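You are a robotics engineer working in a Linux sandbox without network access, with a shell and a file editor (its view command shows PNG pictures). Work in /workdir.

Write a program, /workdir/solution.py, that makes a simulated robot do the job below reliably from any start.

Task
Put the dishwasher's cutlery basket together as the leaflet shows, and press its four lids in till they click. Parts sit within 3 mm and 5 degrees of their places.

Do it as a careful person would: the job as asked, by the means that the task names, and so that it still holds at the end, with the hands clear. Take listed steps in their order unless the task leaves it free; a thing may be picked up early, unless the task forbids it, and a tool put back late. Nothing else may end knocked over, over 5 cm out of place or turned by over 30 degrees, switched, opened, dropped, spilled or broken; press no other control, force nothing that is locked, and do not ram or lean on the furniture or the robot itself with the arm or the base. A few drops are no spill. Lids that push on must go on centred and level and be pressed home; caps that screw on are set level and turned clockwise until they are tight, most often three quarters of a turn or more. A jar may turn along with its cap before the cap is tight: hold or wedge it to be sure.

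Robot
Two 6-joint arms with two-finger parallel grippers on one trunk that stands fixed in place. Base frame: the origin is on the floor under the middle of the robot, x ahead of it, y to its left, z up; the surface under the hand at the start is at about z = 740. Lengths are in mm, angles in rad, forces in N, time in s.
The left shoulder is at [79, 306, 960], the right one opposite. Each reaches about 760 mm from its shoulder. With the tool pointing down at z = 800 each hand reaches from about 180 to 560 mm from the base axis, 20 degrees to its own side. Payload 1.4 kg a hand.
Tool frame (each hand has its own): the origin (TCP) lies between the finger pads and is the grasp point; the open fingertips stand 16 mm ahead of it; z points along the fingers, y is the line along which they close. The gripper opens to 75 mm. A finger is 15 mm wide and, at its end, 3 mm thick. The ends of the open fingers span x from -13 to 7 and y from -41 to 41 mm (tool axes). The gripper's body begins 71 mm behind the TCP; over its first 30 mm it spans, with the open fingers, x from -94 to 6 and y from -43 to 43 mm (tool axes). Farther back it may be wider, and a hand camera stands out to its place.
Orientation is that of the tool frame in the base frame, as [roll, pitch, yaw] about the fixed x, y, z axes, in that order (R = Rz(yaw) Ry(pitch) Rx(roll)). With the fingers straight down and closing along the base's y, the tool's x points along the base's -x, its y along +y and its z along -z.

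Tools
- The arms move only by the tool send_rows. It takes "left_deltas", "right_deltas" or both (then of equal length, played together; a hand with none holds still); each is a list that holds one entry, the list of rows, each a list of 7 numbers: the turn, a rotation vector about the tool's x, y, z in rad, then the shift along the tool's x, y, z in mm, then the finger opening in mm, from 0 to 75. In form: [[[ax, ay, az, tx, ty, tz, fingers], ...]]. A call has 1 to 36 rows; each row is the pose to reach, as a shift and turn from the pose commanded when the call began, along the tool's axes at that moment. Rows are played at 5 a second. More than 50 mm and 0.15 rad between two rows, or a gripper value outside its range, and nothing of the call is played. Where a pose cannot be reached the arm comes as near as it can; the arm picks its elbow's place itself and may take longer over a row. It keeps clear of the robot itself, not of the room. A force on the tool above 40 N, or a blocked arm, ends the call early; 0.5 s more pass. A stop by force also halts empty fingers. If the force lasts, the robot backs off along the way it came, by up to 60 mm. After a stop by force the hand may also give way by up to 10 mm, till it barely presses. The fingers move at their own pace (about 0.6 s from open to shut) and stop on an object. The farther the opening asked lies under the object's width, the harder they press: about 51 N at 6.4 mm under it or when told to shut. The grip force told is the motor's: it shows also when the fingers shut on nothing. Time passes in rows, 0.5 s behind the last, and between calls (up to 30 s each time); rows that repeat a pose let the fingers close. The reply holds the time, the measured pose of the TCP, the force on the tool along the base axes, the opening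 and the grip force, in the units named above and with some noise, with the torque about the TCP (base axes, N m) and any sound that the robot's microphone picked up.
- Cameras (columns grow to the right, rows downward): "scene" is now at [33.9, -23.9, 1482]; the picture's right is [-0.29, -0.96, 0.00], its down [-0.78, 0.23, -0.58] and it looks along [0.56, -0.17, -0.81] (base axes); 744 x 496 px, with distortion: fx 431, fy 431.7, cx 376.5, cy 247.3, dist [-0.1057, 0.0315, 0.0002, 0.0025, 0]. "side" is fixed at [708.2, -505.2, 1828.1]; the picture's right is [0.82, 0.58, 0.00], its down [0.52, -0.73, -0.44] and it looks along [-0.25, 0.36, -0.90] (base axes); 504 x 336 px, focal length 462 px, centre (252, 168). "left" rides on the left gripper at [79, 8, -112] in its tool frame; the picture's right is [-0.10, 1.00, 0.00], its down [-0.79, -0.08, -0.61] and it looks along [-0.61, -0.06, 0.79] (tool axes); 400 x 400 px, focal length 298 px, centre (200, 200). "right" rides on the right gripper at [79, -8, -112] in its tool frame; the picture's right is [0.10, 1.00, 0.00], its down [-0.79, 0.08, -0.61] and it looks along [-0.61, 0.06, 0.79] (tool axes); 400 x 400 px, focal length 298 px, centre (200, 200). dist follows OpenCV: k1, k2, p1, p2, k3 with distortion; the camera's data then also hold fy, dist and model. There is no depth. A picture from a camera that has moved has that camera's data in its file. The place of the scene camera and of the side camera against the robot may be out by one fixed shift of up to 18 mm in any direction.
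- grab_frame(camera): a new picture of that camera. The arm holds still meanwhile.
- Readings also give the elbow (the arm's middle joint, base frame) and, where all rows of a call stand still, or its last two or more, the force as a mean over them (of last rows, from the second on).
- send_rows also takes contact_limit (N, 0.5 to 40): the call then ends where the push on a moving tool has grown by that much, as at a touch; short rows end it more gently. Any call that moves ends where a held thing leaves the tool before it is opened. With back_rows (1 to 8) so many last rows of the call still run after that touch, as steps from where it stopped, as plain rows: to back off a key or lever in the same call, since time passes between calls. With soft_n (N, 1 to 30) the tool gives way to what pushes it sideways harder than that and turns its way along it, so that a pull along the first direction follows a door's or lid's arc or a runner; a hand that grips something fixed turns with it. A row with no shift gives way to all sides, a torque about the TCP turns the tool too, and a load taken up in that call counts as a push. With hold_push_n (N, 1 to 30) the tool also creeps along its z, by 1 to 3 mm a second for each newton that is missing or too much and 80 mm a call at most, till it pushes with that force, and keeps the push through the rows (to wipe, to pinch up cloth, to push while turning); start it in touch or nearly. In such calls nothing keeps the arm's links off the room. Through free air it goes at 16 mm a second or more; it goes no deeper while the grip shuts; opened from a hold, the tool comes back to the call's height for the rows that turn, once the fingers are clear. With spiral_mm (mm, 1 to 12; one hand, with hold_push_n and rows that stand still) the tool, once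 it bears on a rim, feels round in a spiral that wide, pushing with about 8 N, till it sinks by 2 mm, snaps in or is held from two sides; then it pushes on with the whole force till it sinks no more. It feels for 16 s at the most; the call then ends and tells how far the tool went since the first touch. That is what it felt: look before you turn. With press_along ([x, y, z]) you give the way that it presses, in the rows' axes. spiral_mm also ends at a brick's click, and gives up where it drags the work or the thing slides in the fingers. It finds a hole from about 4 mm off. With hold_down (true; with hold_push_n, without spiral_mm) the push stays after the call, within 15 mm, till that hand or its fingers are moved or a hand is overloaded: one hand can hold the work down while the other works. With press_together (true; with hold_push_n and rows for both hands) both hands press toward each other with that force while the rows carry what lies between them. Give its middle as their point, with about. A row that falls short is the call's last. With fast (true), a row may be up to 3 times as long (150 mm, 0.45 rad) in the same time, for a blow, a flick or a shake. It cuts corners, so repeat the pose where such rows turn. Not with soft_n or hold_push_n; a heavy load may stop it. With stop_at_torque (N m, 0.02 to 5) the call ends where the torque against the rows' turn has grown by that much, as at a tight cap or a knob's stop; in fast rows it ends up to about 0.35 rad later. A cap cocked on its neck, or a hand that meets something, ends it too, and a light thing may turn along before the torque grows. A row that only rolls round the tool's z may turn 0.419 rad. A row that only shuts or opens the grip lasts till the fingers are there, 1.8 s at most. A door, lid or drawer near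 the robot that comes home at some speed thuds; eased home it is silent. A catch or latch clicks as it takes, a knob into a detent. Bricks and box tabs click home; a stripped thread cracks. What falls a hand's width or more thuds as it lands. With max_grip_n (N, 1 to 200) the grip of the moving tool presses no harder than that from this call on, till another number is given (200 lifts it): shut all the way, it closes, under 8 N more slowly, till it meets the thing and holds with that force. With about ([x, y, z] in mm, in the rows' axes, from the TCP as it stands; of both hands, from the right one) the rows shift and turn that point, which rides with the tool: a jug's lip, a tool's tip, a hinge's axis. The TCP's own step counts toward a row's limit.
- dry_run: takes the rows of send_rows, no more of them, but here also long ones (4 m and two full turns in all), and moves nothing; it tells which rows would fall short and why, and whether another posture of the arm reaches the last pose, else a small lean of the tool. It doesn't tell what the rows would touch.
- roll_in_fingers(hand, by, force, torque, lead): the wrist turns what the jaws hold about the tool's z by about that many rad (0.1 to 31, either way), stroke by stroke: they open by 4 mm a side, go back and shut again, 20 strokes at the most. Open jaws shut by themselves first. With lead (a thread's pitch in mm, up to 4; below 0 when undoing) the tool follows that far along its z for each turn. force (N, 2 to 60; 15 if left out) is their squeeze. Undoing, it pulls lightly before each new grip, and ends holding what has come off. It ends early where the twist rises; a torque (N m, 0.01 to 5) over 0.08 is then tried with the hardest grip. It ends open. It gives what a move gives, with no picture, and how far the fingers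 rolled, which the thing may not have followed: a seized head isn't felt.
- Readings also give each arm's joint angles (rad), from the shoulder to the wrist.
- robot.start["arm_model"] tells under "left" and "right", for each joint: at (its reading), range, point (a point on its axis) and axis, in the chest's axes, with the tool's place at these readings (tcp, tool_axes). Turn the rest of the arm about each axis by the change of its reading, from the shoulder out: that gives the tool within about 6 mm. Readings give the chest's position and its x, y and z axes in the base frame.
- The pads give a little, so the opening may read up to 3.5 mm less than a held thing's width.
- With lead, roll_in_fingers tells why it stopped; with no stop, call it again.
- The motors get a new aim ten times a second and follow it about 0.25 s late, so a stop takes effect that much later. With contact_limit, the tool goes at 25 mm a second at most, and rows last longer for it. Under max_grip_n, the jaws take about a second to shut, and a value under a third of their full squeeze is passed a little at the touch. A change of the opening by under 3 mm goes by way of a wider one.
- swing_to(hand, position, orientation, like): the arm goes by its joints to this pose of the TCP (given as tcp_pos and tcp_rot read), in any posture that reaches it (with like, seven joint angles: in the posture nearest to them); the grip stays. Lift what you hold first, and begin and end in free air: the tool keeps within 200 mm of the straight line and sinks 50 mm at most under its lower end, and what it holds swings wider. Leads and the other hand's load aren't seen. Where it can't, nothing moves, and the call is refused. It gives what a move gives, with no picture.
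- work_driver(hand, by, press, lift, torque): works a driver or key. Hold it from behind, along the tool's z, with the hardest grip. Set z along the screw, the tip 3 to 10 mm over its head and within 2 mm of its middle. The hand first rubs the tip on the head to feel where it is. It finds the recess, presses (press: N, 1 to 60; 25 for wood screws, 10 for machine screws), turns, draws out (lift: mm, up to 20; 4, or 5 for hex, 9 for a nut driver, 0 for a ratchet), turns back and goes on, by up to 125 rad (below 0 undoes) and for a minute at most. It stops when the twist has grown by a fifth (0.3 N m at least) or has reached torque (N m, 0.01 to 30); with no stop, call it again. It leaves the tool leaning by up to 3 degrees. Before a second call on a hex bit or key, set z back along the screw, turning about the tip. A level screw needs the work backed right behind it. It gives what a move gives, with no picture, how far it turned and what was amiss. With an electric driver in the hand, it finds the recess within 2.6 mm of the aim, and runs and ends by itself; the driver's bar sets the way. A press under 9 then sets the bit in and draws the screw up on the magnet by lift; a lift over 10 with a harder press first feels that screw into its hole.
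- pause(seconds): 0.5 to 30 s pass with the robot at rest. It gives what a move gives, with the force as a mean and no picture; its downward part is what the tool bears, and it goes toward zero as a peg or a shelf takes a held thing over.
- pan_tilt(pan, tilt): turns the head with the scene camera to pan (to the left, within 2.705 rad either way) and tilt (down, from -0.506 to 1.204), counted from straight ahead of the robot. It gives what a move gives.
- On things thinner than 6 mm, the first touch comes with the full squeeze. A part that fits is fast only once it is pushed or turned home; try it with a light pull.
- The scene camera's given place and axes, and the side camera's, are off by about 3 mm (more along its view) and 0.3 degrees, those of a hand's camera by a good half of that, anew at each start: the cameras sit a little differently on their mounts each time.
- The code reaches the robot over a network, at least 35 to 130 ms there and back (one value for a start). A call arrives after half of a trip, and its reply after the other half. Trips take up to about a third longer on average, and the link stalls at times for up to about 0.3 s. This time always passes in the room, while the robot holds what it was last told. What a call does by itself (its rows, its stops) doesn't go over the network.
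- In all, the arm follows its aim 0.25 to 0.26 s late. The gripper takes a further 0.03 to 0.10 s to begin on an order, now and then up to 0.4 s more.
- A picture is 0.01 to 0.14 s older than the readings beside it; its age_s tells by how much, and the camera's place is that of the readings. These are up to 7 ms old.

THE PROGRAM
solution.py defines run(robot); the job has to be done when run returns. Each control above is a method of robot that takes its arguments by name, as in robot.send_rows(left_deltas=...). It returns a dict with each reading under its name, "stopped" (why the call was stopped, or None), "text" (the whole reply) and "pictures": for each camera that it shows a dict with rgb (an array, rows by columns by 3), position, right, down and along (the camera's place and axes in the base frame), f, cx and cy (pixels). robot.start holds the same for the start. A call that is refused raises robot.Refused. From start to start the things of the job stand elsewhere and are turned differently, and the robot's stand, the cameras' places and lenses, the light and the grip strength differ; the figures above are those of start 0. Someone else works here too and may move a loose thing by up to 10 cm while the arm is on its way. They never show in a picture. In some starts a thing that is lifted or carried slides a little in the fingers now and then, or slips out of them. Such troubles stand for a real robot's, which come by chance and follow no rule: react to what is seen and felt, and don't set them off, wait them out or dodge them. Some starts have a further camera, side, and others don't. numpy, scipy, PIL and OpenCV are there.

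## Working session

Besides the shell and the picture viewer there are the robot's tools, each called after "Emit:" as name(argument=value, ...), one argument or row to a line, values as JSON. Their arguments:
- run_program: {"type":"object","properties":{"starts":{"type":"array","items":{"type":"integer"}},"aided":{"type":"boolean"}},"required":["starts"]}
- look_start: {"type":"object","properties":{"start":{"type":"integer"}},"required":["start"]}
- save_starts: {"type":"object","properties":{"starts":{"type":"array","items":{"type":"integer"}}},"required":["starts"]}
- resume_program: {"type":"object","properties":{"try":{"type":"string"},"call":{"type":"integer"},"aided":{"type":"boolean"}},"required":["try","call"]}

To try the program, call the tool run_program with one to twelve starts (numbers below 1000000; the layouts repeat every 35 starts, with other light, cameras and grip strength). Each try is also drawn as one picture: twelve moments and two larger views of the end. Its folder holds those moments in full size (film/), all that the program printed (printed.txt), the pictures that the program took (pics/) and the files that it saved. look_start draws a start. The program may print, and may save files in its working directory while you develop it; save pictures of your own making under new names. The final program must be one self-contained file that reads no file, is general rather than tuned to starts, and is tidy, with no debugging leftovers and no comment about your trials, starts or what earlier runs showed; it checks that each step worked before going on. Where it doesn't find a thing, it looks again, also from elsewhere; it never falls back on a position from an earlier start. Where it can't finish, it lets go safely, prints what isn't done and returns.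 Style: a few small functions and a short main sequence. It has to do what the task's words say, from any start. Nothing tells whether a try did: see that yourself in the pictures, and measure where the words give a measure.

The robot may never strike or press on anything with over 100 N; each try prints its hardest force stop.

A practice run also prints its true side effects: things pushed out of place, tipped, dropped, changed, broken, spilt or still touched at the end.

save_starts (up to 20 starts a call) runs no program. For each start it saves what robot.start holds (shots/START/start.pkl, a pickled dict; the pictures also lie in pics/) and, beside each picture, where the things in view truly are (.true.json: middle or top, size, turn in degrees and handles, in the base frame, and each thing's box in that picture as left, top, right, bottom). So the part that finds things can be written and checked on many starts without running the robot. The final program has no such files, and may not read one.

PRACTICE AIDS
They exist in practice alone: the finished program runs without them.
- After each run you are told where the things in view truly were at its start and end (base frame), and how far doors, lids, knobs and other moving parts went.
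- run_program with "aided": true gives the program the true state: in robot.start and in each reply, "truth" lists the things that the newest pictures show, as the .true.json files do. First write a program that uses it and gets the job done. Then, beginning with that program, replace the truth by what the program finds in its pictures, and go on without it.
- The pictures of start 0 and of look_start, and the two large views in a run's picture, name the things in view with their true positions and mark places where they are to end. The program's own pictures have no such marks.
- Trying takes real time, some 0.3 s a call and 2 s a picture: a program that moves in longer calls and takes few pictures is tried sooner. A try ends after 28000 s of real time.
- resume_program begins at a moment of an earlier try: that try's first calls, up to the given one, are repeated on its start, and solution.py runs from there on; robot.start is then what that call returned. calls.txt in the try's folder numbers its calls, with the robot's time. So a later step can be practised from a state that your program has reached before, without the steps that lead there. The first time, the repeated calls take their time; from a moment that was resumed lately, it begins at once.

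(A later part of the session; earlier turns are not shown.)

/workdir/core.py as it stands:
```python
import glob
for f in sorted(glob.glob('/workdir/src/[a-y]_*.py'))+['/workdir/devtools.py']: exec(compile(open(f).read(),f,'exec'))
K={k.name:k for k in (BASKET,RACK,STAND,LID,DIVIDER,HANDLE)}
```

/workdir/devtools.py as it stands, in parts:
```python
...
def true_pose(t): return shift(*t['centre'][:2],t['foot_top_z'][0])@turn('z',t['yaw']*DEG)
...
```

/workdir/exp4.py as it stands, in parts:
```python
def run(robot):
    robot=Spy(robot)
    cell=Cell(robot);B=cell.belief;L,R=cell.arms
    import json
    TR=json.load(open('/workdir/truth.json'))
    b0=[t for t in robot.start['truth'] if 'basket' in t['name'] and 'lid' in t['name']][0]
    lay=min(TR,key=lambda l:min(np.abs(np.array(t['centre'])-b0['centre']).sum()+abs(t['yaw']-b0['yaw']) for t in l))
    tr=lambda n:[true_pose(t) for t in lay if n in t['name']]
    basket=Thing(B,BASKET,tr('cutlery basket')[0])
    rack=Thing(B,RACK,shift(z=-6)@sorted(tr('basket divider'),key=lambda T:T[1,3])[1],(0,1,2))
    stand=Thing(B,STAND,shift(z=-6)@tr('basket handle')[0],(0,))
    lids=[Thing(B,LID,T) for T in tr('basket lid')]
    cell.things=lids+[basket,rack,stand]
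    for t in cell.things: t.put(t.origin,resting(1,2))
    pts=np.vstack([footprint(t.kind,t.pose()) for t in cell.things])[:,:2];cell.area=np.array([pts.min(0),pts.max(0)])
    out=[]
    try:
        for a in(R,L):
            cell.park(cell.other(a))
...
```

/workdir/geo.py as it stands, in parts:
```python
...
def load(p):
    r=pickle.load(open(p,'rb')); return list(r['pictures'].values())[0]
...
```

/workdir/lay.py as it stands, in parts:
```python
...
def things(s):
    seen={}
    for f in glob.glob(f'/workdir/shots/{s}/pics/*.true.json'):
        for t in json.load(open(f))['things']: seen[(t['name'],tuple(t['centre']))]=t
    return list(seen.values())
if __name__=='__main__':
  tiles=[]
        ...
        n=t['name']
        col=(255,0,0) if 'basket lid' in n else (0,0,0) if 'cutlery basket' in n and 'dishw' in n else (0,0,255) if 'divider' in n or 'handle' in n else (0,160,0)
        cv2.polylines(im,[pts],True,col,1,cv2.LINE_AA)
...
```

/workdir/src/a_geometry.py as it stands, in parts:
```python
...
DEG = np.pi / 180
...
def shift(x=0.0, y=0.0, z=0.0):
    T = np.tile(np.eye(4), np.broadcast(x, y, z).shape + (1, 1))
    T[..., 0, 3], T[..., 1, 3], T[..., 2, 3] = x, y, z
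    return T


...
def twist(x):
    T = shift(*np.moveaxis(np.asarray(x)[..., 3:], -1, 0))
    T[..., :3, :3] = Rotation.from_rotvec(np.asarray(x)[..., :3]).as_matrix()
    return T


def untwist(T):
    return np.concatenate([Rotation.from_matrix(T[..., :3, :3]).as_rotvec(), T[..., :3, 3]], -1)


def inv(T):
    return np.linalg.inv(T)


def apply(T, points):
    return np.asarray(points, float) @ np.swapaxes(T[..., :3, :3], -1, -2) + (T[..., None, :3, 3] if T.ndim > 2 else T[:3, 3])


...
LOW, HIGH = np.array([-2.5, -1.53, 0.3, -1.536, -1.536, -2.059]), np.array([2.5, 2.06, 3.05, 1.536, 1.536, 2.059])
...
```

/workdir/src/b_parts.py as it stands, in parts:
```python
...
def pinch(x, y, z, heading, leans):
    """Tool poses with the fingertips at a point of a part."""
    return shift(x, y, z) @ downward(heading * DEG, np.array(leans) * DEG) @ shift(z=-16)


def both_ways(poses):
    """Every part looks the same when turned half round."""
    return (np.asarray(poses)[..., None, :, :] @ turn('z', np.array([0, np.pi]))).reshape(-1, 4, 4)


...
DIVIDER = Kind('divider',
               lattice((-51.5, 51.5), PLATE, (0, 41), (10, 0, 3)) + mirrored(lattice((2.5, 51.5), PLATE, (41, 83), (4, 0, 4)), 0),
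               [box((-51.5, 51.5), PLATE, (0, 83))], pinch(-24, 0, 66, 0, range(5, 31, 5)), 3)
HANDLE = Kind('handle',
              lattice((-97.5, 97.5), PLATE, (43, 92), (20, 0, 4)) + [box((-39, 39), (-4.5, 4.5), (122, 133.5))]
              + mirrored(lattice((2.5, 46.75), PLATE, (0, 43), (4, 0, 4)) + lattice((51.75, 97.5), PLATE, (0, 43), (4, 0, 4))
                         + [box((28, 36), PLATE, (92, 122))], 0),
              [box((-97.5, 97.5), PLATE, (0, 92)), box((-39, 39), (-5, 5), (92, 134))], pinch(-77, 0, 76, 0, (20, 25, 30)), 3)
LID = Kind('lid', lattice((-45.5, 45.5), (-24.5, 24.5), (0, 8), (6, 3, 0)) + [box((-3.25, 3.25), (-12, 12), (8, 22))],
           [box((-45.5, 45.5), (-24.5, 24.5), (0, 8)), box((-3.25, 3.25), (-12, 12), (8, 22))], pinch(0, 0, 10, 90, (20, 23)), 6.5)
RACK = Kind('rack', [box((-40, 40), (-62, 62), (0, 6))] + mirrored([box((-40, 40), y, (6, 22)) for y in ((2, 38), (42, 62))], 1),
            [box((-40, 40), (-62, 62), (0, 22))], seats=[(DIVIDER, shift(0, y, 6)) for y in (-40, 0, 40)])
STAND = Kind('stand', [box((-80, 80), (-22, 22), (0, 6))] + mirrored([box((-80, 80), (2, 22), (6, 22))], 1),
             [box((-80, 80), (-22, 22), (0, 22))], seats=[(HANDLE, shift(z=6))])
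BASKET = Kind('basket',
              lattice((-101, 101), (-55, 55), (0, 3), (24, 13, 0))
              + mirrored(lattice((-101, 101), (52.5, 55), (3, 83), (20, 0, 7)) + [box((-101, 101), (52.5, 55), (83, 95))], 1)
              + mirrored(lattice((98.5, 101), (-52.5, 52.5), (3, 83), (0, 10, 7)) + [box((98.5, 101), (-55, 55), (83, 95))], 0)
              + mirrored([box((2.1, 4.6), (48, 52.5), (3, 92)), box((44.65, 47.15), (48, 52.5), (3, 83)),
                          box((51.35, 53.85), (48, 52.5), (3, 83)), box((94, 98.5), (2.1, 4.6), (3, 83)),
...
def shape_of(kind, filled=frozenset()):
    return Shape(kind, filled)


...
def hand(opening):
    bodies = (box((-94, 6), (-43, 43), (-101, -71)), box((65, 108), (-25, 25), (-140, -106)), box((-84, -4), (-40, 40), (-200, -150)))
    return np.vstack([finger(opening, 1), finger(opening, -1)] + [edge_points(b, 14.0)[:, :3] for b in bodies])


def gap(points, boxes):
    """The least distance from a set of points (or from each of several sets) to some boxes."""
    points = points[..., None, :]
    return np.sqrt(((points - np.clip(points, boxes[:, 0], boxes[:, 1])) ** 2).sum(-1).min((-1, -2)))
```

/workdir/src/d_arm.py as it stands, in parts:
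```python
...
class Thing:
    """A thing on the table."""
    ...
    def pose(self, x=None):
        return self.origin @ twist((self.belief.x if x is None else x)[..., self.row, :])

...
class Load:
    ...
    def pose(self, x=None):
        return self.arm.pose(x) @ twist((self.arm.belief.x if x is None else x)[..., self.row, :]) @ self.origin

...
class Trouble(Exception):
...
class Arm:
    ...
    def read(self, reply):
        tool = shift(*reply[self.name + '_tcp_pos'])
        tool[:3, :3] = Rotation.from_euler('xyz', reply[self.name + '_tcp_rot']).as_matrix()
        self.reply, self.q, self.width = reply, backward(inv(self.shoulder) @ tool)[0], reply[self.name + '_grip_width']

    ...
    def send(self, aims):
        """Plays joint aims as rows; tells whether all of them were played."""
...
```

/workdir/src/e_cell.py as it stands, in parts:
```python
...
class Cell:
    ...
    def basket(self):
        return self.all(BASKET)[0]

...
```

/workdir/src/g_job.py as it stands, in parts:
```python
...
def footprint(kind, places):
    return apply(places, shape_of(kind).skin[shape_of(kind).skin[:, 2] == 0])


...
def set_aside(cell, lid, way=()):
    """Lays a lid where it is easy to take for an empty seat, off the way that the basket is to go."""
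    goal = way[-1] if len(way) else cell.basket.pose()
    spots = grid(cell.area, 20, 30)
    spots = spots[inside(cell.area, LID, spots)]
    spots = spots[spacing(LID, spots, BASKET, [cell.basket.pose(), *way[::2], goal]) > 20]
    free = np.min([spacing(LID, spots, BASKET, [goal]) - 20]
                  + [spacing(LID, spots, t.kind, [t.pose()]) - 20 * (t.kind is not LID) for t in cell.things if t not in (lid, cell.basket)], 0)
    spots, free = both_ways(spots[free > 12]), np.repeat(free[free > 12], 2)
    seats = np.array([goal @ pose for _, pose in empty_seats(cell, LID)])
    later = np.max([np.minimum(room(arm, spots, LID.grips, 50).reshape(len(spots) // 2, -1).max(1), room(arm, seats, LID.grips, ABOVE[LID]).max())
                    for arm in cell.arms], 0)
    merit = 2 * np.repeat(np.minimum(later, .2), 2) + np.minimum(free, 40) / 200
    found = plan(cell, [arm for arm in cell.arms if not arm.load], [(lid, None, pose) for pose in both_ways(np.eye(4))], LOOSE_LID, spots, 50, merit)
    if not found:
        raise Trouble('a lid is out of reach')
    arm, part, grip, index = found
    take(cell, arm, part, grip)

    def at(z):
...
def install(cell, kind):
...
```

```bash
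cd /workdir && cat > fake.py <<'E'
import os
os.environ['OPENBLAS_NUM_THREADS']='1'
from core import *
import core,sys,json
from lay import things
class Fake:
    class Refused(Exception): pass
    def __init__(s,n):
        s.start=pickle.load(open(f'/workdir/shots/{n}/start.pkl','rb'));s.r=dict(s.start);s.rows=0;s.w=3
    def send_rows(s,**k):
        for key,v in k.items():
            h=key.split('_')[0];row=v[0][-1];s.rows+=len(v[0])
            T=shift(*s.r[h+'_tcp_pos']);T[:3,:3]=Rotation.from_euler('xyz',s.r[h+'_tcp_rot']).as_matrix()
            T=T@twist(row[:6]);s.r[h+'_tcp_pos']=T[:3,3];s.r[h+'_tcp_rot']=Rotation.from_matrix(T[:3,:3]).as_euler('xyz');s.r[h+'_grip_width']=max(row[6],s.w)
        s.r['stopped']=None;s.r['text']='click';return dict(s.r)
lines=[]
core.LOG=lambda *a:lines.append(' '.join(map(str,a)))
core.Cell.see=lambda *a:True
core.Arm.look=lambda s:1
_g=core.grasp
def g(cell,arm,thing,pose,grip,width):
    arm.robot.w=width;return _g(cell,arm,thing,pose,grip,width)
core.grasp=g
def setup(n):
    robot=Fake(n);cell=Cell(robot);B=cell.belief
    for a in cell.arms: a.lag=a.lag*0;a.follow=(lambda a:lambda path,free=True:a.send(np.clip(path,LOW+.03,HIGH-.03)))(a)
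    lay=things(n);tr=lambda n:[true_pose(t) for t in lay if n in t['name']]
    cell.things=[Thing(B,LID,T) for T in tr('basket lid')]+[Thing(B,BASKET,tr('cutlery basket')[0]),Thing(B,RACK,shift(z=-6)@sorted(tr('basket divider'),key=lambda T:T[1,3])[1],(0,1,2)),Thing(B,STAND,shift(z=-6)@tr('basket handle')[0],(0,))]
    pts=np.vstack([footprint(t.kind,t.pose()) for t in cell.things])[:,:2];cell.area=np.array([pts.min(0),pts.max(0)])
    return cell
if __name__=='__main__':
  for n in (list(map(int,sys.argv[1:])) or range(35)):
    cell=setup(n);lines.clear();t=time.time();res='ok'
    try:
        for kind in [DIVIDER]*3+[HANDLE]+[LID]*4: install(cell,kind)
    except Exception as e:
        res='FAIL '+repr(e)[:60]+str(len(cell.basket.filled))
        if not isinstance(e,Trouble): res+=traceback.format_exc()[-600:]
    sp=[float(l.split()[-1]) for l in lines if l.startswith('travel')]
    print(n,res,f'{time.time()-t:.0f}s',[l[5:].replace(' 740. ','').replace('0. ','') for l in lines if l.startswith('drag ')],'aside',sum(l.startswith('aside') for l in lines),'rooms',min([float(l.split()[-1]) for l in lines if l.startswith('plan')] or [0]),'spare',min(sp or [0]),flush=True)
    open(f'/tmp/fake{n}.log','w').write('\n'.join(lines))
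E
(python3 fake.py $(seq 0 17) > /tmp/f1 2>&1 & python3 fake.py $(seq 18 34) > /tmp/f2 2>&1; wait; cat /tmp/f1 /tmp/f2 | tr -s ' ' | cut -c1-260)
```

```text
0 FAIL ValueError('Expected `matrix` to have shape (3, 3) or (N, 3,0[0] / 3000)[..., None]
 ~~~~~^^^^^^^^^^^^^^^^^^^^^^^^^^^
 File "/workdir/src/d_arm.py", line 89, in apart
 way = untwist(inv(a) @ b)
 File "/workdir/src/a_geometry.py", line 37, in untwist
 return np.concatenate([Rotation.from_matrix(T[..., :3, :3]).as_rotvec(), T[..., :3, 3]], -1)
 ~~~~~~~~~~~~~~~~~~~~^^^^^^^^^^^^^^^^
 File "scipy/spatial/transform/_rotation.pyx", line 1128, in scipy.spatial.transform._rotation.Rotation.from_matrix
ValueError: Expected `matrix` to have shape (3, 3) or (N, 3, 3), got (2, 222, 3, 3)
 2s ['right [ 56-107. 740.] [ -95.] -> [ 46-10 740.] [ -120.] lids 2 ease [0.24]'] aside 0 rooms 0 spare 0
1 FAIL ValueError('Expected `matrix` to have shape (3, 3) or (N, 3,0s)[0] / 3000)[..., None]
 ~~~~~^^^^^^^^^^^^^^^^^^^^^^^^^^^
 File "/workdir/src/d_arm.py", line 89, in apart
 way = untwist(inv(a) @ b)
 File "/workdir/src/a_geometry.py", line 37, in untwist
 return np.concatenate([Rotation.from_matrix(T[..., :3, :3]).as_rotvec(), T[..., :3, 3]], -1)
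 ~~~~~~~~~~~~~~~~~~~~^^^^^^^^^^^^^^^^
 File "scipy/spatial/transform/_rotation.pyx", line 1128, in scipy.spatial.transform._rotation.Rotation.from_matrix
ValueError: Expected `matrix` to have shape (3, 3) or (N, 3, 3), got (6, 6, 3, 3)
 0s [] aside 0 rooms 0 spare 0
2 FAIL ValueError('Expected `matrix` to have shape (3, 3) or (N, 3,0s)[0] / 3000)[..., None]
 ~~~~~^^^^^^^^^^^^^^^^^^^^^^^^^^^
 File "/workdir/src/d_arm.py", line 89, in apart
 way = untwist(inv(a) @ b)
 File "/workdir/src/a_geometry.py", line 37, in untwist
 return np.concatenate([Rotation.from_matrix(T[..., :3, :3]).as_rotvec(), T[..., :3, 3]], -1)
 ~~~~~~~~~~~~~~~~~~~~^^^^^^^^^^^^^^^^
 File "scipy/spatial/transform/_rotation.pyx", line 1128, in scipy.spatial.transform._rotation.Rotation.from_matrix
ValueError: Expected `matrix` to have shape (3, 3) or (N, 3, 3), got (6, 6, 3, 3)
 0s ['right [498. 5. 740.] [ -64.] -> [50 -740.] [ -90.] lids 0 ease [0.2]'] aside 0 rooms 0 spare 52.6
3 FAIL ValueError('Expected `matrix` to have shape (3, 3) or (N, 3,0)[0] / 3000)[..., None]
 ~~~~~^^^^^^^^^^^^^^^^^^^^^^^^^^^
 File "/workdir/src/d_arm.py", line 89, in apart
 way = untwist(inv(a) @ b)
 File "/workdir/src/a_geometry.py", line 37, in untwist
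 return np.concatenate([Rotation.from_matrix(T[..., :3, :3]).as_rotvec(), T[..., :3, 3]], -1)
 ~~~~~~~~~~~~~~~~~~~~^^^^^^^^^^^^^^^^
 File "scipy/spatial/transform/_rotation.pyx", line 1128, in scipy.spatial.transform._rotation.Rotation.from_matrix
ValueError: Expected `matrix` to have shape (3, 3) or (N, 3, 3), got (2, 98, 3, 3)
 1s ['right [56-35. 740.] [ -89.] -> [46-6740.] [ -105.] lids 1 ease [0.2]'] aside 0 rooms 0 spare 0
4 FAIL ValueError('Expected `matrix` to have shape (3, 3) or (N, 3,0)[0] / 3000)[..., None]
 ~~~~~^^^^^^^^^^^^^^^^^^^^^^^^^^^
 File "/workdir/src/d_arm.py", line 89, in apart
 way = untwist(inv(a) @ b)
 File "/workdir/src/a_geometry.py", line 37, in untwist
 return np.concatenate([Rotation.from_matrix(T[..., :3, :3]).as_rotvec(), T[..., :3, 3]], -1)
 ~~~~~~~~~~~~~~~~~~~~^^^^^^^^^^^^^^^^
 File "scipy/spatial/transform/_rotation.pyx", line 1128, in scipy.spatial.transform._rotation.Rotation.from_matrix
ValueError: Expected `matrix` to have shape (3, 3) or (N, 3, 3), got (2, 38, 3, 3)
 1s ['right [53-61. 740.] [ -89.] -> [46-6740.] [ -105.] lids 2 ease [0.19]'] aside 0 rooms 0 spare 0
5 FAIL ValueError('Expected `matrix` to have shape (3, 3) or (N, 3,0)[0] / 3000)[..., None]
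 ~~~~~^^^^^^^^^^^^^^^^^^^^^^^^^^^
 File "/workdir/src/d_arm.py", line 89, in apart
 way = untwist(inv(a) @ b)
 File "/workdir/src/a_geometry.py", line 37, in untwist
 return np.concatenate([Rotation.from_matrix(T[..., :3, :3]).as_rotvec(), T[..., :3, 3]], -1)
 ~~~~~~~~~~~~~~~~~~~~^^^^^^^^^^^^^^^^
 File "scipy/spatial/transform/_rotation.pyx", line 1128, in scipy.spatial.transform._rotation.Rotation.from_matrix
ValueError: Expected `matrix` to have shape (3, 3) or (N, 3, 3), got (2, 54, 3, 3)
 0s ['right [565. -23. 740.] [ -3.] -> [44 740.] [0.] lids 1 ease [0.23]'] aside 0 rooms 0 spare 0
6 FAIL ValueError('Expected `matrix` to have shape (3, 3) or (N, 3,0[0] / 3000)[..., None]
 ~~~~~^^^^^^^^^^^^^^^^^^^^^^^^^^^
 File "/workdir/src/d_arm.py", line 89, in apart
 way = untwist(inv(a) @ b)
 File "/workdir/src/a_geometry.py", line 37, in untwist
 return np.concatenate([Rotation.from_matrix(T[..., :3, :3]).as_rotvec(), T[..., :3, 3]], -1)
 ~~~~~~~~~~~~~~~~~~~~^^^^^^^^^^^^^^^^
 File "scipy/spatial/transform/_rotation.pyx", line 1128, in scipy.spatial.transform._rotation.Rotation.from_matrix
ValueError: Expected `matrix` to have shape (3, 3) or (N, 3, 3), got (2, 724, 3, 3)
 1s ['right [513. -12. 740.] [ 93.] -> [50 -740.] [ 90.] lids 2 ease [0.2]'] aside 0 rooms 0 spare 0
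7 FAIL ValueError('Expected `matrix` to have shape (3, 3) or (N, 3,0)[0] / 3000)[..., None]
 ~~~~~^^^^^^^^^^^^^^^^^^^^^^^^^^^
 File "/workdir/src/d_arm.py", line 89, in apart
 way = untwist(inv(a) @ b)
 File "/workdir/src/a_geometry.py", line 37, in untwist
 return np.concatenate([Rotation.from_matrix(T[..., :3, :3]).as_rotvec(), T[..., :3, 3]], -1)
 ~~~~~~~~~~~~~~~~~~~~^^^^^^^^^^^^^^^^
 File "scipy/spatial/transform/_rotation.pyx", line 1128, in scipy.spatial.transform._rotation.Rotation.from_matrix
ValueError: Expected `matrix` to have shape (3, 3) or (N, 3, 3), got (2, 64, 3, 3)
 0s ['right [507. -75. 740.] [ -115.] -> [46-6740.] [ -105.] lids 1 ease [0.19]'] aside 0 rooms 0 spare 0
8 FAIL ValueError('Expected `matrix` to have shape (3, 3) or (N, 3,0s)[0] / 3000)[..., None]
 ~~~~~^^^^^^^^^^^^^^^^^^^^^^^^^^^
 File "/workdir/src/d_arm.py", line 89, in apart
 way = untwist(inv(a) @ b)
 File "/workdir/src/a_geometry.py", line 37, in untwist
 return np.concatenate([Rotation.from_matrix(T[..., :3, :3]).as_rotvec(), T[..., :3, 3]], -1)
 ~~~~~~~~~~~~~~~~~~~~^^^^^^^^^^^^^^^^
 File "scipy/spatial/transform/_rotation.pyx", line 1128, in scipy.spatial.transform._rotation.Rotation.from_matrix
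ValueError: Expected `matrix` to have shape (3, 3) or (N, 3, 3), got (6, 6, 3, 3)
 0s ['left [489. -47. 740.] [ -94.] -> [46-2740.] [ -105.] lids 0 ease [0.49]'] aside 0 rooms 0 spare 54.9
9 FAIL ValueError('Expected `matrix` to have shape (3, 3) or (N, 3,0[0] / 3000)[..., None]
 ~~~~~^^^^^^^^^^^^^^^^^^^^^^^^^^^
 File "/workdir/src/d_arm.py", line 89, in apart
 way = untwist(inv(a) @ b)
 File "/workdir/src/a_geometry.py", line 37, in untwist
 return np.concatenate([Rotation.from_matrix(T[..., :3, :3]).as_rotvec(), T[..., :3, 3]], -1)
 ~~~~~~~~~~~~~~~~~~~~^^^^^^^^^^^^^^^^
 File "scipy/spatial/transform/_rotation.pyx", line 1128, in scipy.spatial.transform._rotation.Rotation.from_matrix
ValueError: Expected `matrix` to have shape (3, 3) or (N, 3, 3), got (2, 180, 3, 3)
 1s ['right [543. -71. 740.] [ -87.] -> [ 46-10 740.] [ -120.] lids 3 ease [0.23]'] aside 0 rooms 0 spare 0
10 FAIL ValueError('Expected `matrix` to have shape (3, 3) or (N, 3,0s)[0] / 3000)[..., None]
 ~~~~~^^^^^^^^^^^^^^^^^^^^^^^^^^^
 File "/workdir/src/d_arm.py", line 89, in apart
 way = untwist(inv(a) @ b)
 File "/workdir/src/a_geometry.py", line 37, in untwist
 return np.concatenate([Rotation.from_matrix(T[..., :3, :3]).as_rotvec(), T[..., :3, 3]], -1)
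 ~~~~~~~~~~~~~~~~~~~~^^^^^^^^^^^^^^^^
 File "scipy/spatial/transform/_rotation.pyx", line 1128, in scipy.spatial.transform._rotation.Rotation.from_matrix
ValueError: Expected `matrix` to have shape (3, 3) or (N, 3, 3), got (2, 2, 3, 3)
 0s ['right [536. -5740.] [ 80.] -> [46-4740.] [ 75.] lids 1 ease [0.33]'] aside 0 rooms 0 spare 0
11 FAIL ValueError('Expected `matrix` to have shape (3, 3) or (N, 3,0s)[0] / 3000)[..., None]
 ~~~~~^^^^^^^^^^^^^^^^^^^^^^^^^^^
 File "/workdir/src/d_arm.py", line 89, in apart
 way = untwist(inv(a) @ b)
 File "/workdir/src/a_geometry.py", line 37, in untwist
 return np.concatenate([Rotation.from_matrix(T[..., :3, :3]).as_rotvec(), T[..., :3, 3]], -1)
 ~~~~~~~~~~~~~~~~~~~~^^^^^^^^^^^^^^^^
 File "scipy/spatial/transform/_rotation.pyx", line 1128, in scipy.spatial.transform._rotation.Rotation.from_matrix
ValueError: Expected `matrix` to have shape (3, 3) or (N, 3, 3), got (6, 6, 3, 3)
 0s [] aside 0 rooms 0 spare 0
12 FAIL ValueError('Expected `matrix` to have shape (3, 3) or (N, 3,0s)[0] / 3000)[..., None]
 ~~~~~^^^^^^^^^^^^^^^^^^^^^^^^^^^
 File "/workdir/src/d_arm.py", line 89, in apart
 way = untwist(inv(a) @ b)
 File "/workdir/src/a_geometry.py", line 37, in untwist
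 return np.concatenate([Rotation.from_matrix(T[..., :3, :3]).as_rotvec(), T[..., :3, 3]], -1)
 ~~~~~~~~~~~~~~~~~~~~^^^^^^^^^^^^^^^^
 File "scipy/spatial/transform/_rotation.pyx", line 1128, in scipy.spatial.transform._rotation.Rotation.from_matrix
ValueError: Expected `matrix` to have shape (3, 3) or (N, 3, 3), got (6, 6, 3, 3)
 0s ['right [ 526. -115. 740.] [ -94.] -> [ 50-12 740.] [ -90.] lids 0 ease [0.21]'] aside 0 rooms 0 spare 32.4
13 FAIL ValueError('Expected `matrix` to have shape (3, 3) or (N, 3,0s)[0] / 3000)[..., None]
 ~~~~~^^^^^^^^^^^^^^^^^^^^^^^^^^^
 File "/workdir/src/d_arm.py", line 89, in apart
 way = untwist(inv(a) @ b)
 File "/workdir/src/a_geometry.py", line 37, in untwist
 return np.concatenate([Rotation.from_matrix(T[..., :3, :3]).as_rotvec(), T[..., :3, 3]], -1)
 ~~~~~~~~~~~~~~~~~~~~^^^^^^^^^^^^^^^^
 File "scipy/spatial/transform/_rotation.pyx", line 1128, in scipy.spatial.transform._rotation.Rotation.from_matrix
ValueError: Expected `matrix` to have shape (3, 3) or (N, 3, 3), got (6, 6, 3, 3)
 0s ['left [469. 32. 740.] [ 179.] -> [4610740.] [ 180.] lids 0 ease [0.23]'] aside 0 rooms 0 spare 39.7
14 FAIL ValueError('Expected `matrix` to have shape (3, 3) or (N, 3,0s)[0] / 3000)[..., None]
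 ~~~~~^^^^^^^^^^^^^^^^^^^^^^^^^^^
 File "/workdir/src/d_arm.py", line 89, in apart
 way = untwist(inv(a) @ b)
 File "/workdir/src/a_geometry.py", line 37, in untwist
 return np.concatenate([Rotation.from_matrix(T[..., :3, :3]).as_rotvec(), T[..., :3, 3]], -1)
 ~~~~~~~~~~~~~~~~~~~~^^^^^^^^^^^^^^^^
 File "scipy/spatial/transform/_rotation.pyx", line 1128, in scipy.spatial.transform._rotation.Rotation.from_matrix
ValueError: Expected `matrix` to have shape (3, 3) or (N, 3, 3), got (2, 4, 3, 3)
 1s ['right [509. -99. 740.] [ -2.] -> [40-8740.] [ -0.] lids 1 ease [0.28]'] aside 0 rooms 0 spare 0
15 FAIL ValueError('Expected `matrix` to have shape (3, 3) or (N, 3,0[0] / 3000)[..., None]
 ~~~~~^^^^^^^^^^^^^^^^^^^^^^^^^^^
 File "/workdir/src/d_arm.py", line 89, in apart
 way = untwist(inv(a) @ b)
 File "/workdir/src/a_geometry.py", line 37, in untwist
 return np.concatenate([Rotation.from_matrix(T[..., :3, :3]).as_rotvec(), T[..., :3, 3]], -1)
 ~~~~~~~~~~~~~~~~~~~~^^^^^^^^^^^^^^^^
 File "scipy/spatial/transform/_rotation.pyx", line 1128, in scipy.spatial.transform._rotation.Rotation.from_matrix
ValueError: Expected `matrix` to have shape (3, 3) or (N, 3, 3), got (2, 316, 3, 3)
 0s ['right [525. -52. 740.] [ 68.] -> [48-2740.] [ 75.] lids 1 ease [0.26]'] aside 0 rooms 0 spare 0
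16 FAIL ValueError('Expected `matrix` to have shape (3, 3) or (N, 3,0s)[0] / 3000)[..., None]
 ~~~~~^^^^^^^^^^^^^^^^^^^^^^^^^^^
 File "/workdir/src/d_arm.py", line 89, in apart
 way = untwist(inv(a) @ b)
 File "/workdir/src/a_geometry.py", line 37, in untwist
 return np.concatenate([Rotation.from_matrix(T[..., :3, :3]).as_rotvec(), T[..., :3, 3]], -1)
 ~~~~~~~~~~~~~~~~~~~~^^^^^^^^^^^^^^^^
 File "scipy/spatial/transform/_rotation.pyx", line 1128, in scipy.spatial.transform._rotation.Rotation.from_matrix
ValueError: Expected `matrix` to have shape (3, 3) or (N, 3, 3), got (6, 6, 3, 3)
 0s [] aside 0 rooms 0 spare 0
17 FAIL ValueError('Expected `matrix` to have shape (3, 3) or (N, 3,0s)[0] / 3000)[..., None]
 ~~~~~^^^^^^^^^^^^^^^^^^^^^^^^^^^
 File "/workdir/src/d_arm.py", line 89, in apart
 way = untwist(inv(a) @ b)
 File "/workdir/src/a_geometry.py", line 37, in untwist
 return np.concatenate([Rotation.from_matrix(T[..., :3, :3]).as_rotvec(), T[..., :3, 3]], -1)
 ~~~~~~~~~~~~~~~~~~~~^^^^^^^^^^^^^^^^
 File "scipy/spatial/transform/_rotation.pyx", line 1128, in scipy.spatial.transform._rotation.Rotation.from_matrix
ValueError: Expected `matrix` to have shape (3, 3) or (N, 3, 3), got (6, 6, 3, 3)
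 0s [] aside 0 rooms 0 spare 0
18 FAIL ValueError('Expected `matrix` to have shape (3, 3) or (N, 3,0s)[0] / 3000)[..., None]
 ~~~~~^^^^^^^^^^^^^^^^^^^^^^^^^^^
 File "/workdir/src/d_arm.py", line 89, in apart
 way = untwist(inv(a) @ b)
 File "/workdir/src/a_geometry.py", line 37, in untwist
 return np.concatenate([Rotation.from_matrix(T[..., :3, :3]).as_rotvec(), T[..., :3, 3]], -1)
 ~~~~~~~~~~~~~~~~~~~~^^^^^^^^^^^^^^^^
 File "scipy/spatial/transform/_rotation.pyx", line 1128, in scipy.spatial.transform._rotation.Rotation.from_matrix
ValueError: Expected `matrix` to have shape (3, 3) or (N, 3, 3), got (6, 6, 3, 3)
 1s ['left [491. -78. 740.] [ 163.] -> [46-6740.] [ 75.] lids 0 ease [0.2]'] aside 0 rooms 0 spare 51.0
19 FAIL ValueError('Expected `matrix` to have shape (3, 3) or (N, 3,0s)[0] / 3000)[..., None]
 ~~~~~^^^^^^^^^^^^^^^^^^^^^^^^^^^
 File "/workdir/src/d_arm.py", line 89, in apart
 way = untwist(inv(a) @ b)
 File "/workdir/src/a_geometry.py", line 37, in untwist
 return np.concatenate([Rotation.from_matrix(T[..., :3, :3]).as_rotvec(), T[..., :3, 3]], -1)
 ~~~~~~~~~~~~~~~~~~~~^^^^^^^^^^^^^^^^
 File "scipy/spatial/transform/_rotation.pyx", line 1128, in scipy.spatial.transform._rotation.Rotation.from_matrix
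ValueError: Expected `matrix` to have shape (3, 3) or (N, 3, 3), got (6, 6, 3, 3)
 0s ['left [ 417. -144. 740.] [ -178.] -> [ 42-10 740.] [ -165.] lids 0 ease [0.27]'] aside 0 rooms 0 spare 55.0
20 FAIL ValueError('Expected `matrix` to have shape (3, 3) or (N, 3,0s)[0] / 3000)[..., None]
 ~~~~~^^^^^^^^^^^^^^^^^^^^^^^^^^^
 File "/workdir/src/d_arm.py", line 89, in apart
 way = untwist(inv(a) @ b)
 File "/workdir/src/a_geometry.py", line 37, in untwist
 return np.concatenate([Rotation.from_matrix(T[..., :3, :3]).as_rotvec(), T[..., :3, 3]], -1)
 ~~~~~~~~~~~~~~~~~~~~^^^^^^^^^^^^^^^^
 File "scipy/spatial/transform/_rotation.pyx", line 1128, in scipy.spatial.transform._rotation.Rotation.from_matrix
ValueError: Expected `matrix` to have shape (3, 3) or (N, 3, 3), got (6, 6, 3, 3)
 0s ['left [50-83. 740.] [ -43.] -> [46-6740.] [ -105.] lids 0 ease [0.19]'] aside 0 rooms 0 spare 51.1
21 FAIL ValueError('Expected `matrix` to have shape (3, 3) or (N, 3,0)[0] / 3000)[..., None]
 ~~~~~^^^^^^^^^^^^^^^^^^^^^^^^^^^
 File "/workdir/src/d_arm.py", line 89, in apart
 way = untwist(inv(a) @ b)
 File "/workdir/src/a_geometry.py", line 37, in untwist
 return np.concatenate([Rotation.from_matrix(T[..., :3, :3]).as_rotvec(), T[..., :3, 3]], -1)
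 ~~~~~~~~~~~~~~~~~~~~^^^^^^^^^^^^^^^^
 File "scipy/spatial/transform/_rotation.pyx", line 1128, in scipy.spatial.transform._rotation.Rotation.from_matrix
ValueError: Expected `matrix` to have shape (3, 3) or (N, 3, 3), got (2, 50, 3, 3)
 1s ['left [557. 46. 740.] [ -10.] -> [50 2740.] [ 75.] lids 1 ease [0.21]'] aside 0 rooms 0 spare 0
22 FAIL ValueError('Expected `matrix` to have shape (3, 3) or (N, 3,0s)[0] / 3000)[..., None]
 ~~~~~^^^^^^^^^^^^^^^^^^^^^^^^^^^
 File "/workdir/src/d_arm.py", line 89, in apart
 way = untwist(inv(a) @ b)
 File "/workdir/src/a_geometry.py", line 37, in untwist
 return np.concatenate([Rotation.from_matrix(T[..., :3, :3]).as_rotvec(), T[..., :3, 3]], -1)
 ~~~~~~~~~~~~~~~~~~~~^^^^^^^^^^^^^^^^
 File "scipy/spatial/transform/_rotation.pyx", line 1128, in scipy.spatial.transform._rotation.Rotation.from_matrix
ValueError: Expected `matrix` to have shape (3, 3) or (N, 3, 3), got (6, 6, 3, 3)
 0s [] aside 0 rooms 0 spare 0
23 FAIL ValueError('cannot reshape array of size 0 into shape (0,new0 ~~~~~~~^^^^^^^^^^^
 File "/workdir/src/g_job.py", line 314, in install
 arrange(cell)
 ~~~~~~~^^^^^^
 File "/workdir/src/g_job.py", line 202, in arrange
 set_aside(cell, lid, way)
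 ~~~~~~~~~^^^^^^^^^^^^^^^^
 File "/workdir/src/g_job.py", line 141, in set_aside
 later = np.max([np.minimum(room(arm, spots, LID.grips, 50).reshape(len(spots) // 2, -1).max(1), room(arm, seats, LID.grips, ABOVE[LID]).max())
 ~~~~~~~~~~~~~~~~~~~~~~~~~~~~~~~~~~~~~~~^^^^^^^^^^^^^^^^^^^^^
ValueError: cannot reshape array of size 0 into shape (0,newaxis)
 0s ['right [ 533. -107. 740.] [ 177.] -> [ 42-12 740.] [ -150.] lids 1 ease [0.23]'] aside 0 rooms 0 spare 0
24 FAIL ValueError('Expected `matrix` to have shape (3, 3) or (N, 3,0[0] / 3000)[..., None]
 ~~~~~^^^^^^^^^^^^^^^^^^^^^^^^^^^
 File "/workdir/src/d_arm.py", line 89, in apart
 way = untwist(inv(a) @ b)
 File "/workdir/src/a_geometry.py", line 37, in untwist
 return np.concatenate([Rotation.from_matrix(T[..., :3, :3]).as_rotvec(), T[..., :3, 3]], -1)
 ~~~~~~~~~~~~~~~~~~~~^^^^^^^^^^^^^^^^
 File "scipy/spatial/transform/_rotation.pyx", line 1128, in scipy.spatial.transform._rotation.Rotation.from_matrix
ValueError: Expected `matrix` to have shape (3, 3) or (N, 3, 3), got (2, 106, 3, 3)
 0s ['right [615. -19. 740.] [ 20.] -> [48-2740.] [ 75.] lids 3 ease [0.26]'] aside 0 rooms 0 spare 0
25 FAIL ValueError('Expected `matrix` to have shape (3, 3) or (N, 3,0[0] / 3000)[..., None]
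 ~~~~~^^^^^^^^^^^^^^^^^^^^^^^^^^^
 File "/workdir/src/d_arm.py", line 89, in apart
 way = untwist(inv(a) @ b)
 File "/workdir/src/a_geometry.py", line 37, in untwist
 return np.concatenate([Rotation.from_matrix(T[..., :3, :3]).as_rotvec(), T[..., :3, 3]], -1)
 ~~~~~~~~~~~~~~~~~~~~^^^^^^^^^^^^^^^^
 File "scipy/spatial/transform/_rotation.pyx", line 1128, in scipy.spatial.transform._rotation.Rotation.from_matrix
ValueError: Expected `matrix` to have shape (3, 3) or (N, 3, 3), got (2, 352, 3, 3)
 0s ['right [ 472. -12 740.] [ -144.] -> [ 46-12 740.] [ -135.] lids 1 ease [0.25]'] aside 0 rooms 0 spare 0
26 FAIL ValueError('Expected `matrix` to have shape (3, 3) or (N, 3,0s)[0] / 3000)[..., None]
 ~~~~~^^^^^^^^^^^^^^^^^^^^^^^^^^^
 File "/workdir/src/d_arm.py", line 89, in apart
 way = untwist(inv(a) @ b)
 File "/workdir/src/a_geometry.py", line 37, in untwist
 return np.concatenate([Rotation.from_matrix(T[..., :3, :3]).as_rotvec(), T[..., :3, 3]], -1)
 ~~~~~~~~~~~~~~~~~~~~^^^^^^^^^^^^^^^^
 File "scipy/spatial/transform/_rotation.pyx", line 1128, in scipy.spatial.transform._rotation.Rotation.from_matrix
ValueError: Expected `matrix` to have shape (3, 3) or (N, 3, 3), got (6, 6, 3, 3)
 0s [] aside 0 rooms 0 spare 0
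27 FAIL ValueError('Expected `matrix` to have shape (3, 3) or (N, 3,0[0] / 3000)[..., None]
 ~~~~~^^^^^^^^^^^^^^^^^^^^^^^^^^^
 File "/workdir/src/d_arm.py", line 89, in apart
 way = untwist(inv(a) @ b)
 File "/workdir/src/a_geometry.py", line 37, in untwist
 return np.concatenate([Rotation.from_matrix(T[..., :3, :3]).as_rotvec(), T[..., :3, 3]], -1)
 ~~~~~~~~~~~~~~~~~~~~^^^^^^^^^^^^^^^^
 File "scipy/spatial/transform/_rotation.pyx", line 1128, in scipy.spatial.transform._rotation.Rotation.from_matrix
ValueError: Expected `matrix` to have shape (3, 3) or (N, 3, 3), got (2, 356, 3, 3)
 0s ['right [ 508. -135. 740.] [ 11.] -> [ 40-12 740.] [ 15.] lids 1 ease [0.33]'] aside 0 rooms 0 spare 0
28 FAIL ValueError('Expected `matrix` to have shape (3, 3) or (N, 3,0s)[0] / 3000)[..., None]
 ~~~~~^^^^^^^^^^^^^^^^^^^^^^^^^^^
 File "/workdir/src/d_arm.py", line 89, in apart
 way = untwist(inv(a) @ b)
 File "/workdir/src/a_geometry.py", line 37, in untwist
 return np.concatenate([Rotation.from_matrix(T[..., :3, :3]).as_rotvec(), T[..., :3, 3]], -1)
 ~~~~~~~~~~~~~~~~~~~~^^^^^^^^^^^^^^^^
 File "scipy/spatial/transform/_rotation.pyx", line 1128, in scipy.spatial.transform._rotation.Rotation.from_matrix
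ValueError: Expected `matrix` to have shape (3, 3) or (N, 3, 3), got (6, 6, 3, 3)
 0s ['right [512. 26. 740.] [ -172.] -> [50 8740.] [ -135.] lids 0 ease [0.24]'] aside 0 rooms 0 spare 45.8
29 FAIL ValueError('Expected `matrix` to have shape (3, 3) or (N, 3,0)[0] / 3000)[..., None]
 ~~~~~^^^^^^^^^^^^^^^^^^^^^^^^^^^
 File "/workdir/src/d_arm.py", line 89, in apart
 way = untwist(inv(a) @ b)
 File "/workdir/src/a_geometry.py", line 37, in untwist
 return np.concatenate([Rotation.from_matrix(T[..., :3, :3]).as_rotvec(), T[..., :3, 3]], -1)
 ~~~~~~~~~~~~~~~~~~~~^^^^^^^^^^^^^^^^
 File "scipy/spatial/transform/_rotation.pyx", line 1128, in scipy.spatial.transform._rotation.Rotation.from_matrix
ValueError: Expected `matrix` to have shape (3, 3) or (N, 3, 3), got (2, 80, 3, 3)
 0s ['left [556. 91. 740.] [ -103.] -> [50 8740.] [ -105.] lids 1 ease [0.34]'] aside 0 rooms 0 spare 0
30 FAIL ValueError('Expected `matrix` to have shape (3, 3) or (N, 3,0)[0] / 3000)[..., None]
 ~~~~~^^^^^^^^^^^^^^^^^^^^^^^^^^^
 File "/workdir/src/d_arm.py", line 89, in apart
 way = untwist(inv(a) @ b)
 File "/workdir/src/a_geometry.py", line 37, in untwist
 return np.concatenate([Rotation.from_matrix(T[..., :3, :3]).as_rotvec(), T[..., :3, 3]], -1)
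 ~~~~~~~~~~~~~~~~~~~~^^^^^^^^^^^^^^^^
 File "scipy/spatial/transform/_rotation.pyx", line 1128, in scipy.spatial.transform._rotation.Rotation.from_matrix
ValueError: Expected `matrix` to have shape (3, 3) or (N, 3, 3), got (2, 78, 3, 3)
 1s ['right [519. -68. 740.] [ -86.] -> [ 46-12 740.] [ -135.] lids 1 ease [0.25]'] aside 0 rooms 0 spare 0
31 FAIL ValueError('Expected `matrix` to have shape (3, 3) or (N, 3,0s)[0] / 3000)[..., None]
 ~~~~~^^^^^^^^^^^^^^^^^^^^^^^^^^^
 File "/workdir/src/d_arm.py", line 89, in apart
 way = untwist(inv(a) @ b)
 File "/workdir/src/a_geometry.py", line 37, in untwist
 return np.concatenate([Rotation.from_matrix(T[..., :3, :3]).as_rotvec(), T[..., :3, 3]], -1)
 ~~~~~~~~~~~~~~~~~~~~^^^^^^^^^^^^^^^^
 File "scipy/spatial/transform/_rotation.pyx", line 1128, in scipy.spatial.transform._rotation.Rotation.from_matrix
ValueError: Expected `matrix` to have shape (3, 3) or (N, 3, 3), got (6, 6, 3, 3)
 0s ['right [522. 8. 740.] [ -80.] -> [48 2740.] [ -90.] lids 0 ease [0.37]'] aside 0 rooms 0 spare 26.1
32 FAIL ValueError('Expected `matrix` to have shape (3, 3) or (N, 3,0s)[0] / 3000)[..., None]
 ~~~~~^^^^^^^^^^^^^^^^^^^^^^^^^^^
 File "/workdir/src/d_arm.py", line 89, in apart
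 way = untwist(inv(a) @ b)
 File "/workdir/src/a_geometry.py", line 37, in untwist
 return np.concatenate([Rotation.from_matrix(T[..., :3, :3]).as_rotvec(), T[..., :3, 3]], -1)
 ~~~~~~~~~~~~~~~~~~~~^^^^^^^^^^^^^^^^
 File "scipy/spatial/transform/_rotation.pyx", line 1128, in scipy.spatial.transform._rotation.Rotation.from_matrix
ValueError: Expected `matrix` to have shape (3, 3) or (N, 3, 3), got (6, 6, 3, 3)
 0s ['left [438. -8740.] [ -96.] -> [44-8740.] [ -105.] lids 0 ease [0.25]'] aside 0 rooms 0 spare 54.8
33 FAIL ValueError('Expected `matrix` to have shape (3, 3) or (N, 3,0s)[0] / 3000)[..., None]
 ~~~~~^^^^^^^^^^^^^^^^^^^^^^^^^^^
 File "/workdir/src/d_arm.py", line 89, in apart
 way = untwist(inv(a) @ b)
 File "/workdir/src/a_geometry.py", line 37, in untwist
 return np.concatenate([Rotation.from_matrix(T[..., :3, :3]).as_rotvec(), T[..., :3, 3]], -1)
 ~~~~~~~~~~~~~~~~~~~~^^^^^^^^^^^^^^^^
 File "scipy/spatial/transform/_rotation.pyx", line 1128, in scipy.spatial.transform._rotation.Rotation.from_matrix
ValueError: Expected `matrix` to have shape (3, 3) or (N, 3, 3), got (6, 6, 3, 3)
 0s [] aside 0 rooms 0 spare 0
34 FAIL ValueError('Expected `matrix` to have shape (3, 3) or (N, 3,0s)[0] / 3000)[..., None]
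 ~~~~~^^^^^^^^^^^^^^^^^^^^^^^^^^^
 File "/workdir/src/d_arm.py", line 89, in apart
 way = untwist(inv(a) @ b)
 File "/workdir/src/a_geometry.py", line 37, in untwist
 return np.concatenate([Rotation.from_matrix(T[..., :3, :3]).as_rotvec(), T[..., :3, 3]], -1)
 ~~~~~~~~~~~~~~~~~~~~^^^^^^^^^^^^^^^^
 File "scipy/spatial/transform/_rotation.pyx", line 1128, in scipy.spatial.transform._rotation.Rotation.from_matrix
ValueError: Expected `matrix` to have shape (3, 3) or (N, 3, 3), got (6, 6, 3, 3)
 0s ['right [ 48-113. 740.] [ -116.] -> [ 46-12 740.] [ -135.] lids 0 ease [0.25]'] aside 0 rooms 0 spare 51.1
```

```bash
cd /workdir && python3 - <<'E'
p='src/d_arm.py'; s=open(p).read()
s=s.replace('''    way = untwist(inv(a) @ b)
    return np.linalg.norm(way[..., 3:], axis=-1), np.linalg.norm(way[..., :3], axis=-1) / DEG''','''    cosine = ((a[..., :3, :3] * b[..., :3, :3]).sum((-1, -2)) - 1) / 2
    return np.linalg.norm((a - b)[..., :3, 3], axis=-1), np.arccos(np.clip(cosine, -1, 1)) / DEG''')
open(p,'w').write(s)
p='src/g_job.py'; s=open(p).read()
s=s.replace('''    spots, free = both_ways(spots[free > 12]), np.repeat(free[free > 12], 2)
''','''    spots, free = both_ways(spots[free > 12]), np.repeat(free[free > 12], 2)
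    if not len(spots):
        raise Trouble('there is no free spot for a lid')
''')
open(p,'w').write(s)
p='fake.py'; s=open(p).read()
s=s.replace("if not isinstance(e,Trouble): res+=traceback.format_exc()[-600:]","if not isinstance(e,Trouble): print(n,traceback.format_exc()[-400:]);break")
s=s.replace("[l[5:].replace(' 740. ','').replace('0. ','') for l in lines if l.startswith('drag ')]","[l.split()[1][0]+' %s,%s,%s>%s,%s,%s n%s e%s'%tuple(re.findall(r'-?[0-9]+[.]?[0-9]*',l)[i].rstrip('.') for i in (0,1,5,6,7,11,12,13)) for l in lines if l.startswith('drag ')]").replace("import core,sys,json","import core,sys,json,re")
open(p,'w').write(s)
E
cat > fk.sh <<'E'
(python3 fake.py $(seq 0 17) > /tmp/f1 2>&1 & python3 fake.py $(seq 18 34) > /tmp/f2 2>&1; wait; cat /tmp/f1 /tmp/f2 | tr -s ' ' | cut -c1-160)
E
bash fk.sh
```

```text
0 line 1008, in fillFormat
 max_val = np.max(abs_non_zero)
 return _wrapreduction(a, np.maximum, 'max', axis, None, out,
 keepdims=keepdims, initial=initial, where=where)
RecursionError: maximum recursion depth exceeded

18 line 1008, in fillFormat
 max_val = np.max(abs_non_zero)
 return _wrapreduction(a, np.maximum, 'max', axis, None, out,
 keepdims=keepdims, initial=initial, where=where)
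RecursionError: maximum recursion depth exceeded
```

```bash
cd /workdir && sed -i 's/^core.LOG=.*/def _log(*a):\n    lines.append(" ".join(map(str,a)))\n    if len(lines)>900: raise Trouble("loop")\ncore.LOG=_log/' fake.py && python3 fake.py 0; grep -E "^(plan|aside|drag|ease)" /tmp/fake0.log | head -24
```

```text
0 FAIL Trouble('loop')4 19s ['r 560,-107,-95>460,-100,-120 n2 e0.24'] aside 135 rooms 0.24 spare -1.4
ease [-1.]
drag right [ 560. -107.  740.] [  0.   0. -95.] -> [ 460. -100.  740.] [   0.    0. -120.] lids 2 ease [0.24]
plan left lid None grip 6 room 0.81
aside [327.2 -49.1 740. ] [   0.    0. -120.] [327.2 -49.1 738. ] [   0.    0. -120.]
plan right lid None grip 4 room 0.32
aside [ 327.2 -229.1  740. ] [  0.   0. -30.] [ 327.2 -229.1  738. ] [ -0.   0. -30.]
dragged [ 460. -100.  740.] [  -0.   -0. -120.]
plan left rack 0 grip 5 room 0.65
ease [0.24]
plan left rack 1 grip 5 room 0.48
ease [0.24]
plan left rack 2 grip 5 room 0.24
ease [0.32]
plan right stand 0 grip 0 room 0.58
ease [0.32]
plan right lid None grip 5 room 0.93
aside [327.2 130.9 740. ] [0. 0. 0.] [327.2 130.9 738. ] [0. 0. 0.]
ease [0.32]
plan right lid None grip 3 room 0.33
aside [ 347.2 -329.1  740. ] [  0.   0. 180.] [ 347.2 -329.1  738. ] [  -0.   -0. -180.]
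ease [0.32]
plan right lid None grip 2 room 0.8
aside [327.2 -49.1 740. ] [   0.    0. -120.] [327.2 -49.1 738. ] [  -0.   -0. -120.]
ease [0.32]
```

```bash
cd /workdir && cat > t6.py <<'E'
from core import *
sh=shape_of(BASKET,frozenset(range(4)))
seat=BASKET.seats[4][1]
print(seat[:3,3])
for h,w in enumerate(both_ways(seat)):
  for op in (6.,10.,14.):
    print(h,op,[ (l,round(float(gap(apply(w@pinch(0,0,10,90,[l])[0],hand(op)),sh.solids)),1)) for l in range(0,46,5)])
E
python3 t6.py
```

```text
[-51.5 -27.   86. ]
0 6.0 [(0, 0.0), (5, 0.0), (10, 0.0), (15, 0.0), (20, 0.0), (25, 2.5), (30, 6.5), (35, 7.1), (40, 6.8), (45, 6.5)]
0 10.0 [(0, 0.0), (5, 0.0), (10, 0.0), (15, 0.0), (20, 0.0), (25, 2.5), (30, 6.5), (35, 7.2), (40, 6.9), (45, 6.6)]
0 14.0 [(0, 0.0), (5, 0.0), (10, 0.0), (15, 0.0), (20, 0.0), (25, 2.5), (30, 6.5), (35, 7.8), (40, 7.5), (45, 7.2)]
1 6.0 [(0, 10.0), (5, 9.6), (10, 9.1), (15, 5.6), (20, 1.9), (25, 0.0), (30, 0.0), (35, 0.0), (40, 0.0), (45, 0.0)]
1 10.0 [(0, 10.1), (5, 9.6), (10, 9.2), (15, 5.6), (20, 1.9), (25, 0.0), (30, 0.0), (35, 0.0), (40, 0.0), (45, 0.0)]
1 14.0 [(0, 10.5), (5, 10.1), (10, 9.6), (15, 5.6), (20, 1.9), (25, 0.0), (30, 0.0), (35, 0.0), (40, 0.0), (45, 0.0)]
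```

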